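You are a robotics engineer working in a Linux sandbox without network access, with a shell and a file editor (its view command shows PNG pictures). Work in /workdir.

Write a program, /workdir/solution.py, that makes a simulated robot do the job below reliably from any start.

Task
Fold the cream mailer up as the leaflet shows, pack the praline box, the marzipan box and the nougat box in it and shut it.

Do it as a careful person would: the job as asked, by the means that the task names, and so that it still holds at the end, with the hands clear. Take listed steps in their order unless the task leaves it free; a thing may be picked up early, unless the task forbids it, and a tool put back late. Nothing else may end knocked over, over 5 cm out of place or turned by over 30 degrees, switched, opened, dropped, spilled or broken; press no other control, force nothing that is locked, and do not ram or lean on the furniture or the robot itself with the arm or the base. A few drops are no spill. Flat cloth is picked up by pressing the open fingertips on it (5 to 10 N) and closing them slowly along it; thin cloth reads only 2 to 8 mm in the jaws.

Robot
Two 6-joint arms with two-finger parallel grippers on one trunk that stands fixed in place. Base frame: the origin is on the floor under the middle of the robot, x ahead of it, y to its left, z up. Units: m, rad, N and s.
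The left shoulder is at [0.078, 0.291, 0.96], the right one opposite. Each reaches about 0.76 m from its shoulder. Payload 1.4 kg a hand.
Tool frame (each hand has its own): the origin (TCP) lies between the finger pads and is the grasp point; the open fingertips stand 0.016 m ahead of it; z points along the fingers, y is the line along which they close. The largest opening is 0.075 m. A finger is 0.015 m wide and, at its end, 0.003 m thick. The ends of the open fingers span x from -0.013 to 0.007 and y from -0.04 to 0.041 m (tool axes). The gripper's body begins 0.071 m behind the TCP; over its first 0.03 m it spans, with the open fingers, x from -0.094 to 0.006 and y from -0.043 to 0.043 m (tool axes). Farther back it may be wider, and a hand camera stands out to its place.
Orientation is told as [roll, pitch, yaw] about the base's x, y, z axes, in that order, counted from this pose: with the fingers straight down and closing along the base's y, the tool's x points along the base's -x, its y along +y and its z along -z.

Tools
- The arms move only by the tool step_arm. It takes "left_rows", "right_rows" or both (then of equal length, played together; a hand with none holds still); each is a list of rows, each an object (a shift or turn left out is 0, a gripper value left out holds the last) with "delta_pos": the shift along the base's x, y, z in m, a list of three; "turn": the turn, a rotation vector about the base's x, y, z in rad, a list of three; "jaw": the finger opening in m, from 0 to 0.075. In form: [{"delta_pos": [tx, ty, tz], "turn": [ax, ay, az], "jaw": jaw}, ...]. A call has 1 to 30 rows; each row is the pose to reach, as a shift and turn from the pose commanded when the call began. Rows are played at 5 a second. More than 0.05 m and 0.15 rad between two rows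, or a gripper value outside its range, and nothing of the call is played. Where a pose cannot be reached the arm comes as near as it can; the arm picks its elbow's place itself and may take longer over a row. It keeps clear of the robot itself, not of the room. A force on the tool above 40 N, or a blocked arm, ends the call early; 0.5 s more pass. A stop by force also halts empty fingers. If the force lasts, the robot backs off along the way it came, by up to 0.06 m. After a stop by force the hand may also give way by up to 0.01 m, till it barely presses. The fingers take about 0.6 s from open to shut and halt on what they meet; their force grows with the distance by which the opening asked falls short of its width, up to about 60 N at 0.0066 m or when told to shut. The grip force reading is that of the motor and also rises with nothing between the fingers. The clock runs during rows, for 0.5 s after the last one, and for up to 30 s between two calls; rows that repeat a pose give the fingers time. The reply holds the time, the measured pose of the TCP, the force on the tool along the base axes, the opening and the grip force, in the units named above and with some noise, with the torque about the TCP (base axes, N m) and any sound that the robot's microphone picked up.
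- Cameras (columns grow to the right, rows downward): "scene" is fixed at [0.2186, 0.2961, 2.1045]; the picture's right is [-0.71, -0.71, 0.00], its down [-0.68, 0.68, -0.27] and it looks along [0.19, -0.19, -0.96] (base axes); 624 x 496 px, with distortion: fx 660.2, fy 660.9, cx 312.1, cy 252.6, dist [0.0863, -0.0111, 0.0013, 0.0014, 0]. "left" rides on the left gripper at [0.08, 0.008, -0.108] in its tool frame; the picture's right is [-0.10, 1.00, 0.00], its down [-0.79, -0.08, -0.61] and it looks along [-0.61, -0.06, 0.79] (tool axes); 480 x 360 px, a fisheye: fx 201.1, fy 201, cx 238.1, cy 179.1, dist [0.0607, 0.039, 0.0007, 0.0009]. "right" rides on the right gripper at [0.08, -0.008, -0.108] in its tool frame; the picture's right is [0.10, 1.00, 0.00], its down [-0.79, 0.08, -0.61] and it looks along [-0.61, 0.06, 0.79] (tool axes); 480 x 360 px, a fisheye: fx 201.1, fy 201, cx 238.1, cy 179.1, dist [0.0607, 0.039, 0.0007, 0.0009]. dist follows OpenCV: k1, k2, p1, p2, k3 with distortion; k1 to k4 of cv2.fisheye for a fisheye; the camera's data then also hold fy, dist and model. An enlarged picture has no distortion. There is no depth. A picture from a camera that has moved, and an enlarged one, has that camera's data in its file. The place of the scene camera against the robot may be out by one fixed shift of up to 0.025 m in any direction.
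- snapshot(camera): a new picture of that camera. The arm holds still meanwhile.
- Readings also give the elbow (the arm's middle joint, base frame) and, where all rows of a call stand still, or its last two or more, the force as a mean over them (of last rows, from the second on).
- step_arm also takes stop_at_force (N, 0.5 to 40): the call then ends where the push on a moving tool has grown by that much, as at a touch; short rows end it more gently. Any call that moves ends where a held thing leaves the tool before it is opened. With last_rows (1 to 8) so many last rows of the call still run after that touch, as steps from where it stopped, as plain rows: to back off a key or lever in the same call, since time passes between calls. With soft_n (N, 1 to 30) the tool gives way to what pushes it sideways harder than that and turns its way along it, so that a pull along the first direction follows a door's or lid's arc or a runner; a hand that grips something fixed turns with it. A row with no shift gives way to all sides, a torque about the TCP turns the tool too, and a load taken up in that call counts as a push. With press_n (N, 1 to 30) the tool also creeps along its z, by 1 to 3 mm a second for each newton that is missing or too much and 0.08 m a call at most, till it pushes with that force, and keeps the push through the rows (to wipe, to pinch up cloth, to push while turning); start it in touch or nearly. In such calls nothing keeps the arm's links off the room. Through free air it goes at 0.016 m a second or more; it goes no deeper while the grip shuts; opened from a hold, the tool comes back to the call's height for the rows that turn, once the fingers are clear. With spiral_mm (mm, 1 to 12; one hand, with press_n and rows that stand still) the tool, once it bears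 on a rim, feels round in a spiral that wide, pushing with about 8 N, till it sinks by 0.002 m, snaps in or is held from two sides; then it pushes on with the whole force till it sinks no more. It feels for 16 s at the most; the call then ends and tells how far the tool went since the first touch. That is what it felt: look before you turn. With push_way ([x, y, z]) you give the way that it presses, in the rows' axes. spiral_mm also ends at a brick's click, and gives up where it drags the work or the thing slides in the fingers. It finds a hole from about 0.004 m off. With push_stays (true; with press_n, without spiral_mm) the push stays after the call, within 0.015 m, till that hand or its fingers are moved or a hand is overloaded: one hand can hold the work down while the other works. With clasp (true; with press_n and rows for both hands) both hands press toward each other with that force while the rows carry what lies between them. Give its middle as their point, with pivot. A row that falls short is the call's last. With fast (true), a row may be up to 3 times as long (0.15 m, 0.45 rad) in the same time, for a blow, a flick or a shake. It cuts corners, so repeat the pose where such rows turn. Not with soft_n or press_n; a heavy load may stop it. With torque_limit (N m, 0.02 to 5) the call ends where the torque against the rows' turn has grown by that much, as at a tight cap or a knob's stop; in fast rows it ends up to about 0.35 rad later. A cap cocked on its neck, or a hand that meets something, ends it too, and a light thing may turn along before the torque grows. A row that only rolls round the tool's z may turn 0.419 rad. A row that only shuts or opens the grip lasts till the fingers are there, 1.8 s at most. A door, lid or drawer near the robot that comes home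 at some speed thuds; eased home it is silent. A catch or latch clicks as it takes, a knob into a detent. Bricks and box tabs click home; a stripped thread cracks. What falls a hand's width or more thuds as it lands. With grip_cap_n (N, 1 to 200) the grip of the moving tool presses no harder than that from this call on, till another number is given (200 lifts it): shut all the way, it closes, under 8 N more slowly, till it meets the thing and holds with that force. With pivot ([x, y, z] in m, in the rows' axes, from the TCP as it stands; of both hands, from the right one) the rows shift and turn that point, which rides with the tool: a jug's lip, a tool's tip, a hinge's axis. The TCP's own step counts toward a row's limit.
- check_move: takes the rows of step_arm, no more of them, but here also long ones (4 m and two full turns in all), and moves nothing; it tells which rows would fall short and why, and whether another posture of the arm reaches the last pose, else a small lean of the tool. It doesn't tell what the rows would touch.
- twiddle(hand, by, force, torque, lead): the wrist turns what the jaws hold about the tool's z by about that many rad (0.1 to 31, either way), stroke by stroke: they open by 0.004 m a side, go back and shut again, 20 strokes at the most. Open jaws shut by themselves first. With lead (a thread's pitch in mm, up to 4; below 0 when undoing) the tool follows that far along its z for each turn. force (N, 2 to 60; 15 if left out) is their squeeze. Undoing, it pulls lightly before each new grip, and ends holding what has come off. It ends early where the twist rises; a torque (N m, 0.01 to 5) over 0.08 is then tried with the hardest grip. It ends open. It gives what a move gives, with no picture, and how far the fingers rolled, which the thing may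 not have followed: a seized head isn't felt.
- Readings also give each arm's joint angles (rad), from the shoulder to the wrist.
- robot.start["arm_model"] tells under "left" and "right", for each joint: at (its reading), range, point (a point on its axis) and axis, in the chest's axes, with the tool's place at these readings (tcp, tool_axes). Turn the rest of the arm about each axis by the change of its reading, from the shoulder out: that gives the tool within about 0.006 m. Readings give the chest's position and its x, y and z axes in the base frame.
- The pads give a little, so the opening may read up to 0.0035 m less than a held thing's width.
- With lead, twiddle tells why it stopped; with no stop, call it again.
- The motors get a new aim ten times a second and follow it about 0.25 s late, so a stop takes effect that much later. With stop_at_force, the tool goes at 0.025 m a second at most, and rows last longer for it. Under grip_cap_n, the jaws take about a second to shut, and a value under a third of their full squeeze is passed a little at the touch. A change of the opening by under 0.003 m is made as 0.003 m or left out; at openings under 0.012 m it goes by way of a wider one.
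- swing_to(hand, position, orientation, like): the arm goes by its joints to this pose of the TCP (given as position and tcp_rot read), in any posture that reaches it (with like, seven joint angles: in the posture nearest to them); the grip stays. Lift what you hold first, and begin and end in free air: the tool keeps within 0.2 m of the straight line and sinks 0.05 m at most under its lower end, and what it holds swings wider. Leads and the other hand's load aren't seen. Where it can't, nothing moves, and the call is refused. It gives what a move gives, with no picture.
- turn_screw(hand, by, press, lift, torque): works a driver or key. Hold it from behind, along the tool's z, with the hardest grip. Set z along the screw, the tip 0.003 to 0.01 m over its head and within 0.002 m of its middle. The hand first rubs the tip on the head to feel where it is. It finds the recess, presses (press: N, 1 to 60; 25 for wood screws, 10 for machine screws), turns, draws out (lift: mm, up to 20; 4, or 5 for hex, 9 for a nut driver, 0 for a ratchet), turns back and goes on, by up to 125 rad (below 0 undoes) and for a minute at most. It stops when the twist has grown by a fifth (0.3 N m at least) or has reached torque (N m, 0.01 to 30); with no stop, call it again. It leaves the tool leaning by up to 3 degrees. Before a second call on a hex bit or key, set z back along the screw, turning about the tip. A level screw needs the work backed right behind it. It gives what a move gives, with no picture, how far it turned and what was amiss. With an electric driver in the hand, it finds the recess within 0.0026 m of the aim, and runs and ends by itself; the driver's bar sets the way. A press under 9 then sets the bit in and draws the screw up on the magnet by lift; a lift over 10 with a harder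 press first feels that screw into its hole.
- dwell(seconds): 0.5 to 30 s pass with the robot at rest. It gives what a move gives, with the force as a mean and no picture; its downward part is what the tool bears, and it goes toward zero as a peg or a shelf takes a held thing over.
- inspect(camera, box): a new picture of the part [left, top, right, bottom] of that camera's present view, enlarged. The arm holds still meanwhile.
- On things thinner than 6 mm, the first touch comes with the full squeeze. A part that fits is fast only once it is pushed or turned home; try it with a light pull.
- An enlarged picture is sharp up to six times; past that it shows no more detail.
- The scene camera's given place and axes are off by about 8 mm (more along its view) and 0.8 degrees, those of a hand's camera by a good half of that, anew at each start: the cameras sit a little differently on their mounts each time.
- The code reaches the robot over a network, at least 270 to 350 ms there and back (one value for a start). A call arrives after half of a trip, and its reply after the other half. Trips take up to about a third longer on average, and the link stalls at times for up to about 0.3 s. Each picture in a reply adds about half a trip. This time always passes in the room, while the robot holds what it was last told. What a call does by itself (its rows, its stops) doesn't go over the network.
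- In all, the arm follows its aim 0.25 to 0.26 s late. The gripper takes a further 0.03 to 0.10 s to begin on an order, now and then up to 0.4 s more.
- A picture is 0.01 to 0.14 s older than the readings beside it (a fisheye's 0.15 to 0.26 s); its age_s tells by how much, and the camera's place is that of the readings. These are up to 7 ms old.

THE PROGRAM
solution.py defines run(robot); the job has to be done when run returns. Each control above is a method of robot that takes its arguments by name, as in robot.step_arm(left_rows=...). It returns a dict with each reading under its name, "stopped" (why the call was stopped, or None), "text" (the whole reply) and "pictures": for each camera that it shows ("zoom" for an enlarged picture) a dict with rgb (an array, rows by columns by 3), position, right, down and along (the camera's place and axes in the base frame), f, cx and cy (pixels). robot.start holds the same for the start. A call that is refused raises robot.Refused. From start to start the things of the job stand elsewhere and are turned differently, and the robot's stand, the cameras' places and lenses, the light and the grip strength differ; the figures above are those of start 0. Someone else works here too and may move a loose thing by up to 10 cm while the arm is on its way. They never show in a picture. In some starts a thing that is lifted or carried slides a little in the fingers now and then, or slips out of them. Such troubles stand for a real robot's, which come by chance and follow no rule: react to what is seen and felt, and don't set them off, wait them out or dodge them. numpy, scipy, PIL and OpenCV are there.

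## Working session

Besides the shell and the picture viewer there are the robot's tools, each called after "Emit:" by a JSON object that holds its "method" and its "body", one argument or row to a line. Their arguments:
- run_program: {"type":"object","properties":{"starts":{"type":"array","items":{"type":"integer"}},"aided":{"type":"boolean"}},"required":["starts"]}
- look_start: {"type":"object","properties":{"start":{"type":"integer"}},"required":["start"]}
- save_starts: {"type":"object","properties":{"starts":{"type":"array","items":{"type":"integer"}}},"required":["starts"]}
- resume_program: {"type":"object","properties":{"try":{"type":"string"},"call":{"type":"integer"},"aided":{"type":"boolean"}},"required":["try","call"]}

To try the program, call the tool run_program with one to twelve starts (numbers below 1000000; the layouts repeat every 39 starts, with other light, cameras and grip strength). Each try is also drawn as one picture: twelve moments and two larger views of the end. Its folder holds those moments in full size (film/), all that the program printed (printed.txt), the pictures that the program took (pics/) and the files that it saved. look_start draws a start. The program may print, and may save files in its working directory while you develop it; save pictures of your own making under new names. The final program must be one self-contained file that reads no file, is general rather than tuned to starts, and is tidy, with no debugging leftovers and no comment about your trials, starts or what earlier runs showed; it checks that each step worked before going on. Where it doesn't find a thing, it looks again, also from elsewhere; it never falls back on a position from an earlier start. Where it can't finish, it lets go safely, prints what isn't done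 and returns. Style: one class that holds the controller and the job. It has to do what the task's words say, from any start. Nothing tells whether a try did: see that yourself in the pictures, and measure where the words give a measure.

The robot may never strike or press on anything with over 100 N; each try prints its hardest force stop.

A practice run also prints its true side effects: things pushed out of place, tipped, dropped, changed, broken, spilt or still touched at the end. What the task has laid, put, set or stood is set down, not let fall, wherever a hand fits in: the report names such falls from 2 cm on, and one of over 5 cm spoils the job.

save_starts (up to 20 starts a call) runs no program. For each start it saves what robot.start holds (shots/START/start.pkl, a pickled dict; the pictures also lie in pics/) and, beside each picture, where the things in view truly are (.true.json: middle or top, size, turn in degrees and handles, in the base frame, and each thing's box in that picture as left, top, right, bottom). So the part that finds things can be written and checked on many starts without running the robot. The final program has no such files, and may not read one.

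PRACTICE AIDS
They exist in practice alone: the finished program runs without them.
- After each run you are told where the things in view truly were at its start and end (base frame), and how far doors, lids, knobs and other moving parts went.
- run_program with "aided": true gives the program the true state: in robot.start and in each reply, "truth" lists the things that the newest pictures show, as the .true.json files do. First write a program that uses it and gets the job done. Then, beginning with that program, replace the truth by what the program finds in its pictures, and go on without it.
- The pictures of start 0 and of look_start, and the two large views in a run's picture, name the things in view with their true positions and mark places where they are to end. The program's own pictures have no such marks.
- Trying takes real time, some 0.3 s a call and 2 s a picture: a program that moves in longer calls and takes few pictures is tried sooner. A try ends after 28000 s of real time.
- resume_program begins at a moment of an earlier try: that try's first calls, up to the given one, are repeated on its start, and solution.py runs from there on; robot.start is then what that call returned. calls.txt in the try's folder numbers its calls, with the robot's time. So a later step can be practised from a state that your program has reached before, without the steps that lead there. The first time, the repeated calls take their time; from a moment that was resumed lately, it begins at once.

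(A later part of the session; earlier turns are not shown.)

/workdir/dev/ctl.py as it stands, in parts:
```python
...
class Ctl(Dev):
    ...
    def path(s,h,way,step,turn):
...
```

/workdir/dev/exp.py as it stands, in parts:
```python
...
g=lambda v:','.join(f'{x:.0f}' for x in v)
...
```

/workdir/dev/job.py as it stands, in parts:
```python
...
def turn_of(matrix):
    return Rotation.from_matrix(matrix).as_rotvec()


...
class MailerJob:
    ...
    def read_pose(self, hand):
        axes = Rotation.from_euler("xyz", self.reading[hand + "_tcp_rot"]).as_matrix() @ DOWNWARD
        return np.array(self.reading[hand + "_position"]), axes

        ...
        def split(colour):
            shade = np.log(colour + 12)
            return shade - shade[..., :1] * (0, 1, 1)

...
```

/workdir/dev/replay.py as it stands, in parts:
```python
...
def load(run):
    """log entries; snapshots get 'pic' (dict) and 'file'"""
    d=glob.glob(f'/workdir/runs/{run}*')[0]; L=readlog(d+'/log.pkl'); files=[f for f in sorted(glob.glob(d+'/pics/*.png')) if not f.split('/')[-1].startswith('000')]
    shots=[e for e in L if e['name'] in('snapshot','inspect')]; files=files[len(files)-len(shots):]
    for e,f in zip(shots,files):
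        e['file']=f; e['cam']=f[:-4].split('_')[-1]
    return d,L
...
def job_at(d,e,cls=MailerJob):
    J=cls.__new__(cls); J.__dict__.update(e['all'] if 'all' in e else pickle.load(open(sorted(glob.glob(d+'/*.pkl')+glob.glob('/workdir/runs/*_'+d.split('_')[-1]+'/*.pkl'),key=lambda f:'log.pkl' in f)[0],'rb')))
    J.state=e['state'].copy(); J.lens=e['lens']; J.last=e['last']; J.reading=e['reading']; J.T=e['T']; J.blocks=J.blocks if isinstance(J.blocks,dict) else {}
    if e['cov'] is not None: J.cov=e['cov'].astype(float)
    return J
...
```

```bash
cd /workdir; python3 dev/log.py 063_start23 158 170 r q 2>&1 | sed 's/ft=[-0-9,]* w=[0-9]*//; s/[LR]BE=[-0-9?]* //g; s/BW=.*//' | cut -c1-140;  python3 dev/log.py 063_start23 202 210 r q n 2>&1 | cut -c1-140; python3 dev/log.py 063_start7 199 206 r q n 2>&1 | cut -c1-140
```

```text
158  r=174,-94,49 e=13,-8,-11 F=-6,3,-6  q=79,55,233,-55,126,-54 d=-20,16,-52,44,-74,-30  441,200,-95 FW=88 
160  r=139,-84,25 e=13,-6,-9 F=-10,5,-10  q=84,72,218,-58,130,-51 d=-19,19,-74,46,-70,-7  441,200,-95 FW=88 
161  r=127,-82,32 e=1,-4,-2 F=-8,4,-7  q=83,72,214,-55,125,-52 d=-28,20,-77,67,-85,-17  441,200,-95 FW=88 
162  r=132,-82,29 e=6,-4,-5 F=-8,4,-7  q=82,72,214,-53,123,-52 d=-27,22,-76,64,-86,-21  441,200,-95 FW=88 
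163  r=132,-83,29 e=6,-4,-5 F=-8,4,-8  q=82,72,214,-53,122,-53 d=-25,22,-75,61,-77,-17  441,200,-95 FW=88 
164  r=126,-48,32 e=4,-9,-3 F=-7,5,-6  q=76,77,201,-43,116,-59 d=-32,26,-90,50,-70,-25  441,200,-95 FW=88 RFE=12 
165  r=115,-31,30 e=12,-12,-6 F=-5,3,-2  q=67,90,165,0,90,-60 d=-19,43,-114,42,-68,-19  443,201,-94 FW=88 RFE=45 
166  r=95,-34,20 e=22,-18,-16 F=-7,1,-3  q=67,105,136,26,80,-57 d=3,66,-149,54,-66,-7  443,201,-94 FW=88 RFE=85 
167  r=89,-57,10 e=40,-22,-25 F=-10,-2,-3  q=71,107,134,32,83,-51 d=40,40,-112,11,-93,1  444,203,-95 FW=88 RFE=85 
168  r=89,-58,10 e=40,-23,-25 F=-10,-3,-3  q=72,107,134,32,87,-50 d=44,47,-112,37,-118,-1  444,203,-95 FW=88 RFE=86 
169  r=88,-64,10 e=39,-29,-26 F=-9,-4,-2  q=73,106,134,33,86,-50 d=41,48,-113,50,-138,-2  442,204,-95 FW=88 RFE=88 
170  r=88,-69,10 e=39,-34,-25 F=-8,-4,-1  q=73,106,134,34,85,-50 d=33,47,-114,62,-146,-3  442,204,-96 FW=88 RFE=90 
202  r=171,113,104 e=8,-7,-2 F=-6,5,-1 ft=-0,4,-1 w=0 q=28,135,85,43,50,166 d=11,-29,70,-148,39,115  
204  r=133,113,86 e=11,-7,-2 F=-7,5,-1 ft=-2,6,-2 w=0 q=33,147,71,34,52,179 d=20,-24,45,-110,64,87  
205  r=123,120,84 e=0,-0,-3 F=-7,5,-1 ft=2,-0,-0 w=0 q=35,146,75,24,58,186 d=22,-41,56,-108,73,87  
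206  r=123,122,84 e=-0,1,-3 F=-7,5,0 ft=-1,2,-0 w=0 q=35,145,77,22,59,187 d=22,-48,36,-86,70,74  
207  r=122,121,86 e=-0,0,-2 F=-7,5,0 ft=-1,2,1 w=0 q=35,144,76,24,59,187 d=21,-49,41,-90,67,66  
208  r=121,67,111 e=-2,-4,1 F=-7,4,1 ft=-1,1,1 w=0 q=38,131,91,43,49,176 d=20,-57,57,-121,36,90  
209  r=119,71,119 e=-4,-0,8 F=-6,4,1 ft=0,-2,2 w=0 q=38,131,91,39,47,181 d=15,-53,58,-127,36,106  
210  r=120,72,121 e=-3,1,11 F=-6,4,1 ft=0,1,1 w=0 q=38,131,91,39,46,182 d=14,-56,65,-142,34,114  
199  r=167,118,103 e=3,-3,1 F=-2,3,-1 ft=-1,4,-2 w=0 q=17,121,103,71,50,80 d=-1,-8,41,-99,-29,80  
201  r=128,119,86 e=6,-1,1 F=-4,2,-1 ft=-0,-0,-0 w=0 q=23,123,108,47,51,99 d=14,-8,39,-91,6,75  
202  r=121,118,83 e=-1,-2,-3 F=-4,2,-1 ft=-1,-2,-1 w=0 q=25,123,111,40,51,104 d=11,-15,45,-102,7,80  
203  r=121,119,83 e=-1,-1,-3 F=-3,2,-0 ft=-0,-1,0 w=0 q=25,123,111,39,51,104 d=8,-24,53,-112,7,81  
204  r=122,120,80 e=-0,-1,-6 F=-3,2,1 ft=0,-3,1 w=0 q=24,123,113,36,52,105 d=7,-30,35,-86,2,74  
205  r=124,75,118 e=1,0,9 F=-5,2,-0 ft=-0,4,-1 w=0 q=26,118,106,81,44,83 d=12,-13,40,-95,-32,80  
206  r=121,76,121 e=-1,1,12 F=-5,2,-1 ft=-0,0,-1 w=0 q=26,119,105,81,42,85 d=13,-15,56,-114,-31,95  
```

```bash
cd /workdir; cat > /tmp/b.py <<'EOF'
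import sys,re; sys.path.insert(0,'/workdir/dev')
from replay import *
for run,a,b in (('063_start23',95,135),('063_start7',124,142),('063_start0',58,82)):
    d,L=load(run); print(run); J=job_at(d,L[-1],X)
    for e in L:
        if a<=e['call']<=b and e['name']=='step_arm':
            J.reading=dict(J.reading,**e['reply']); o=''
            for h in HANDS:
                ps,Rs=e['sent'][h]; pr,Rr=J.read_pose(h)
                o+=f" {h[0]} d={g((ps-pr)*1000)} r={g(turn_of(Rs@Rr.T)*57.3)} z={pr[2]*1000-720:.0f}"
            if e['reply']['stopped']: print(e['reply']['text'].split('\n')[0][:300],[l for l in e['reply']['text'].split('\n') if 'give' in l or 'back' in l][:2])
            if e['reply']['stopped'] or abs(e['call']-last)<3 or pr[2]>0.9 and e['call']%3==0: print(e['call'],o)
            if e['reply']['stopped']: last=e['call']
        elif e['call']<a: last=0
EOF
python3 /tmp/b.py; grep -n "swing_to" dev/*.py | head
```

```text
063_start23
99  l d=-0,4,0 r=0,0,-0 z=253 r d=-3,-2,3 r=-0,-0,-0 z=246
clock: 339.9 []
103  l d=-1,3,-0 r=0,0,-0 z=254 r d=-53,-74,-77 r=-18,10,-0 z=13
104  l d=0,-0,0 r=0,0,0 z=254 r d=2,4,3 r=1,-0,0 z=10
105  l d=0,-0,0 r=0,0,0 z=254 r d=5,7,12 r=3,-1,0 z=39
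108  l d=0,-0,0 r=0,0,0 z=254 r d=6,8,16 r=3,-1,-0 z=239
clock: 377.9 []
117  l d=33,-6,13 r=-1,-6,-0 z=63 r d=-66,-65,-75 r=-15,12,1 z=15
118  l d=-1,-0,-0 r=0,0,0 z=64 r d=5,6,4 r=2,-2,0 z=11
119  l d=-4,1,3 r=-0,1,-0 z=108 r d=5,6,4 r=2,-2,0 z=11
126  l d=-5,2,2 r=0,1,0 z=200 r d=9,10,18 r=4,-3,-0 z=242
063_start7
126  l d=1,2,-0 r=0,0,-0 z=247 r d=-2,-2,4 r=-0,0,-1 z=247
clock: 457.3 []
130  l d=0,2,-0 r=0,0,-0 z=248 r d=-50,-68,-74 r=-16,9,-0 z=17
131  l d=0,-0,0 r=-0,-0,-0 z=248 r d=0,2,1 r=0,-0,0 z=16
132  l d=0,-0,0 r=-0,-0,-0 z=248 r d=5,4,13 r=2,-1,0 z=44
135  l d=0,-0,0 r=-0,-0,-0 z=248 r d=3,5,14 r=3,-1,0 z=243
063_start0
60  l d=2,-2,-4 r=0,-0,0 z=65 r d=0,0,6 r=1,-0,-0 z=220
clock: 192.5 []
65  l d=-47,14,-59 r=4,10,-0 z=22 r d=28,59,50 r=13,-9,1 z=32
66  l d=-1,-0,-0 r=-0,0,0 z=22 r d=-3,-2,-1 r=-1,1,-0 z=33
67  l d=2,1,14 r=-0,-1,-0 z=58 r d=-3,-2,-1 r=-1,1,-0 z=33
75  l d=-1,-2,8 r=-1,-1,-0 z=205 r d=-9,-6,1 r=-2,-1,1 z=224
78  l d=2,-2,-0 r=0,-0,0 z=62 r d=-8,-6,1 r=-2,-1,1 z=224
dev/lib.py:61:        s.last=s.r.swing_to(hand=h,position=[float(x) for x in p],orientation=[float(x) for x in R2rpy(R)]); s.cmd[h]=(np.array(p,float),R); s.rec()
```

```bash
cd /workdir; wc dev/job.py; grep -n "def \|^class " dev/job.py
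```

```text
  2279  16155 133697 dev/job.py
66:def turn(vector):
70:def linked(axes, points, angles, parents):
82:def turn_of(matrix):
86:def unit(vector):
90:def wrapped(angle):
94:def sind(angle):
98:def cosd(angle):
102:def make_panels():
104:    def whole(half):
131:def outer_edge(name):
139:def raster(outlines, holes=()):
147:def look_up(table, uv, *index):
153:def covered(mask, uv, *index):
157:def make_hand():
173:def make_edges():
219:def project(view, points):
238:def sample(image, pixels):
244:class Setback(Exception):
248:class MailerJob:
249:    def __init__(self, robot):
271:    def learn_arm(self, hand):
285:    def read_pose(self, hand):
289:    def read_joints(self, hand):
293:    def forward(self, hand, q):
299:    def inverse(self, hand, place, axes, q):
311:    def sag(self, hand, q):
316:    def true_pose(self, hand, q, state=None):
324:    def joints_for(self, hand, place, axes, guess):
334:    def pose(self, hand):
337:    def resync(self, hand):
343:    def plan(self, hand, aims, pace):
374:    def reach(self, hand, place, axes, guess):
380:    def leverage(self, hand, row):
385:    def command(self, hand, row):
394:    def force(self, hand):
401:    def move(self, ways, pace=30, trimmed=False, cap=200):
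412:    def travel(self, ways):
423:    def correct(self, hand, firm=None):
433:    def steer(self, hand, aims, chunk=3, pace=8, within=2.0, tries=3, trimmed=False, cap=200):
446:    def cut_up(self, orders):
457:    def play(self, orders, cap):
485:    def fold(self, name):
488:    def set_folds(self, folds):
492:    def basis(self):
495:    def world(self, point):
498:    def local(self, point):
502:    def attitude(heading=0.0, lean_u=0.0, lean_v=0.0):
507:    def aim(self, point, axes=None, jaw=None, force=(0, 0, 0), torque=(0, 0, 0), at=(0, 0, 16), **more):
521:    def frames(self, state=None):
528:    def make_view(self, camera, picture):
540:    def unhidden(self, view):
556:    def snap(self, camera):
559:    def camera_pose(self, view, state):
565:    def seat_camera(self, hand, views):
578:        def seated(change):
581:        def pixels(change, points):
602:    def edge_points(self, rots, shifts, eye, pick=slice(None)):
614:    def crossings(rots, shifts, eye, points):
622:    def edges_in_sight(self, view, state, every=1):
639:    def pixel_values(image, pixels, *index):
643:    def match_edges(self, view, state, reach):
666:    def edge_maps(view, spread):
677:    def support(self, views, state, moves=np.zeros((1, 2))):
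687:    def search(self, views):
691:        def around(k, step):
714:    def sweep(self, views):
729:    def edge_system(self, view, state, match):
745:    def camera_twists(self, view, state):
750:    def loosen(self, shift, yaw, folds=np.zeros(len(NAMES))):
754:    def track(self, views, reaches=(4, 3, 2, 2), start=None):
780:    def top_view(self, view, height, pitch):
790:    def tints(self, view):
792:        def split(colour):
803:    def off_blank(self, points):
807:    def find_table_edge(self, views):
819:    def find_leaflet(self, view):
837:    def treat_evidence(self, view, name):
839:        def above(value, limit, width):
851:    def search_treat(self, view, name, height):
870:    def fit_treat(self, views, name, centre, yaw):
893:    def search_blank(self, view, near=None):
922:    def scene(self, folds, place=None, tip=("front", 0.0)):
932:    def body(self, hand, q, jaw):
940:    def obstacle(self, hand):
943:    def room(self, points, scene, touch, other, least=-np.inf):
963:    def slack(self, hand, q):
969:    def own_room(self, hand, q):
977:    def rehearse(self, hand, aims, other=None, least=0.0):
999:    def insist(self, plan, *given):
1009:    def go_to(self, hand, aim):
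1011:        def detours(axes):
1040:    def get_to(self, hand, aim):
1049:    def vantage(self, hand, target, far, ahead, aside, spin=0):
1060:    def park(self, hand, first=0):
1071:    def survey(self):
1095:    def lookout(x, y, lean):
1098:    def overview(self):
1111:    def calibrate(self, hand):
1131:    def take_bearings(self, view):
1144:    def apart(first, second):
1148:    def locate(self, views, thorough=False):
1179:    def led(self):
1183:    def free(self):
1186:    def glance(self, hand):
1192:    def look(self):
1203:    def spot_treat(self, view, name):
1216:    def find_treat(self, name):
1229:    def course(self, *stops, step=8):
1239:    def at_rest(self, path):
1249:    def effort(self, name, aim, folds, rests, press):
1263:    def grasp(spot, into, side):
1268:    def pinches(self, name):
1287:    def on_panel(name, grasp, scene, jaw=0.0, back=0.0, **more):
1293:    def find_hold(self, hand, bodies, scenes, spots):
1315:    def press(self, hand, aim, force):
1320:    def landing(aim, force):
1325:    def let_go(self, *hands):
1330:    def plan_grip(self, hand, name, start, scenes, bodies):
1343:    def clear_of(name):
1347:    def pinch(self, hand, name, grasp):
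1356:    def gripping(self, hand):
1359:    def check_pinch(self, hand):
1363:    def holding(self, hand, scene, press=0.0, **more):
1366:    def lead(self, hand, path, press=0.0, stay=0, heave=lambda folds: 0.0):
1379:    def sprung(self):
1383:    def relax(self, hand):
1386:    def tow(self, hand, goal):
1394:    def release(self, hand):
1400:    def leeway(self, places):
1411:    def suppose(self, places, plan):
1424:    def places_near(self, x, y, yaw, inset=0.06):
1431:    def flat_places(self):
1438:    def arrange(self, plan, places, within=np.inf):
1450:    def bring(self, goal):
1464:    def route(self, goal):
1481:    def plan_slide(self, places):
1513:    def slide(self, places, force=8.0):
1529:    def leant(self, hand, point):
1537:    def by_flap(self, name, axes, far, height, jaw=28, force=(0, 0), aside=0.0, **more):
1544:    def lift_by_edge(self, hand, name, axes, push):
1568:    def push_over(self, name, axes, first, last, aside=0.0):
1573:        def at(angle, gap, pushing):
1587:    def bodies(self, hand, aims, other=None):
1592:    def wing_axes(self, aims_for, leans):
1606:    def plan_wing(self):
1615:    def raise_wing(self):
1635:    def plan_back(self):
1652:    def raise_back(self):
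1672:    def plan_crease(self, grasp):
1683:    def crease_front(self):
1685:        def plan(start):
1694:        def plan_from_here():
1715:    def plan_push(self):
1732:    def push_aims(self, grasp, angle):
1736:    def farthest(self, hand, name, grasp, first):
1740:    def push_front(self):
1765:    def thread(self, hand, station, keys, ways):
1779:        def blocked(i, first, second):
1800:    def touching(self, name, spot, axes, scene, gap=0.0, force=0.0, back=0.0, **more):
1809:    def swayed(self, name, angle):
1816:    def plan_swing(self, hand, name, last):
1822:        def station(angle, axes):
1829:    def push_spot(self, hand, name):
1835:    def swing_aims(self, hand, name, turning, last):
1840:        def at(angle, gap=0.0, share=0.0, back=0.0, sway=last):
1850:    def swing_flap(self, hand, name, last):
1862:    def roll_aims(self, side, along, lean_v, under):
1870:        def axes(lean):
1902:    def plan_roll(self, hand, other=None):
1915:    def roll_side(self, hand):
1938:    def find_top(self, hand, u, v, scenes, bodies):
1951:    def press_top(self, hand, aim, force):
1958:    def plan_side(self, hand, start):
1973:    def loose_ears(self, side):
1976:    def joints_at(self, hand, aim):
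1979:    def take_front(self, side):
1981:        def plan():
1993:    def rolled(self, side):
1996:    def press_side(self, hand):
2011:    def latch(self, folds):
2022:    def loose_flaps(self, hand):
2026:    def plan_flaps(self, hand):
2031:        def plan(held, lid):
2049:    def fold_flaps(self, hand):
2060:    def box_places(self):
2063:    def shut_aims(self, u, heading, lean_u):
2067:        def at(lid, tuck, lean, jaw=None, push=2.0, gap=0.0, up=0.0, **more):
2084:    def plan_shut(self):
2099:    def shut(self):
2123:    def pick_aims(self, name, way):
2133:    def place_aims(self, name, way, lean):
2140:    def plan_pick(self, name):
2150:    def plan_place(self, name, way):
2157:    def pack(self, name):
2175:    def inside(self, name):
2178:    def carry(self, name, way, lean):
2207:    def check_grip(self, name):
2213:    def height_of(self, name):
2218:    def next_step(self):
2246:    def let_go_of_all(self):
2260:    def work(self):
```

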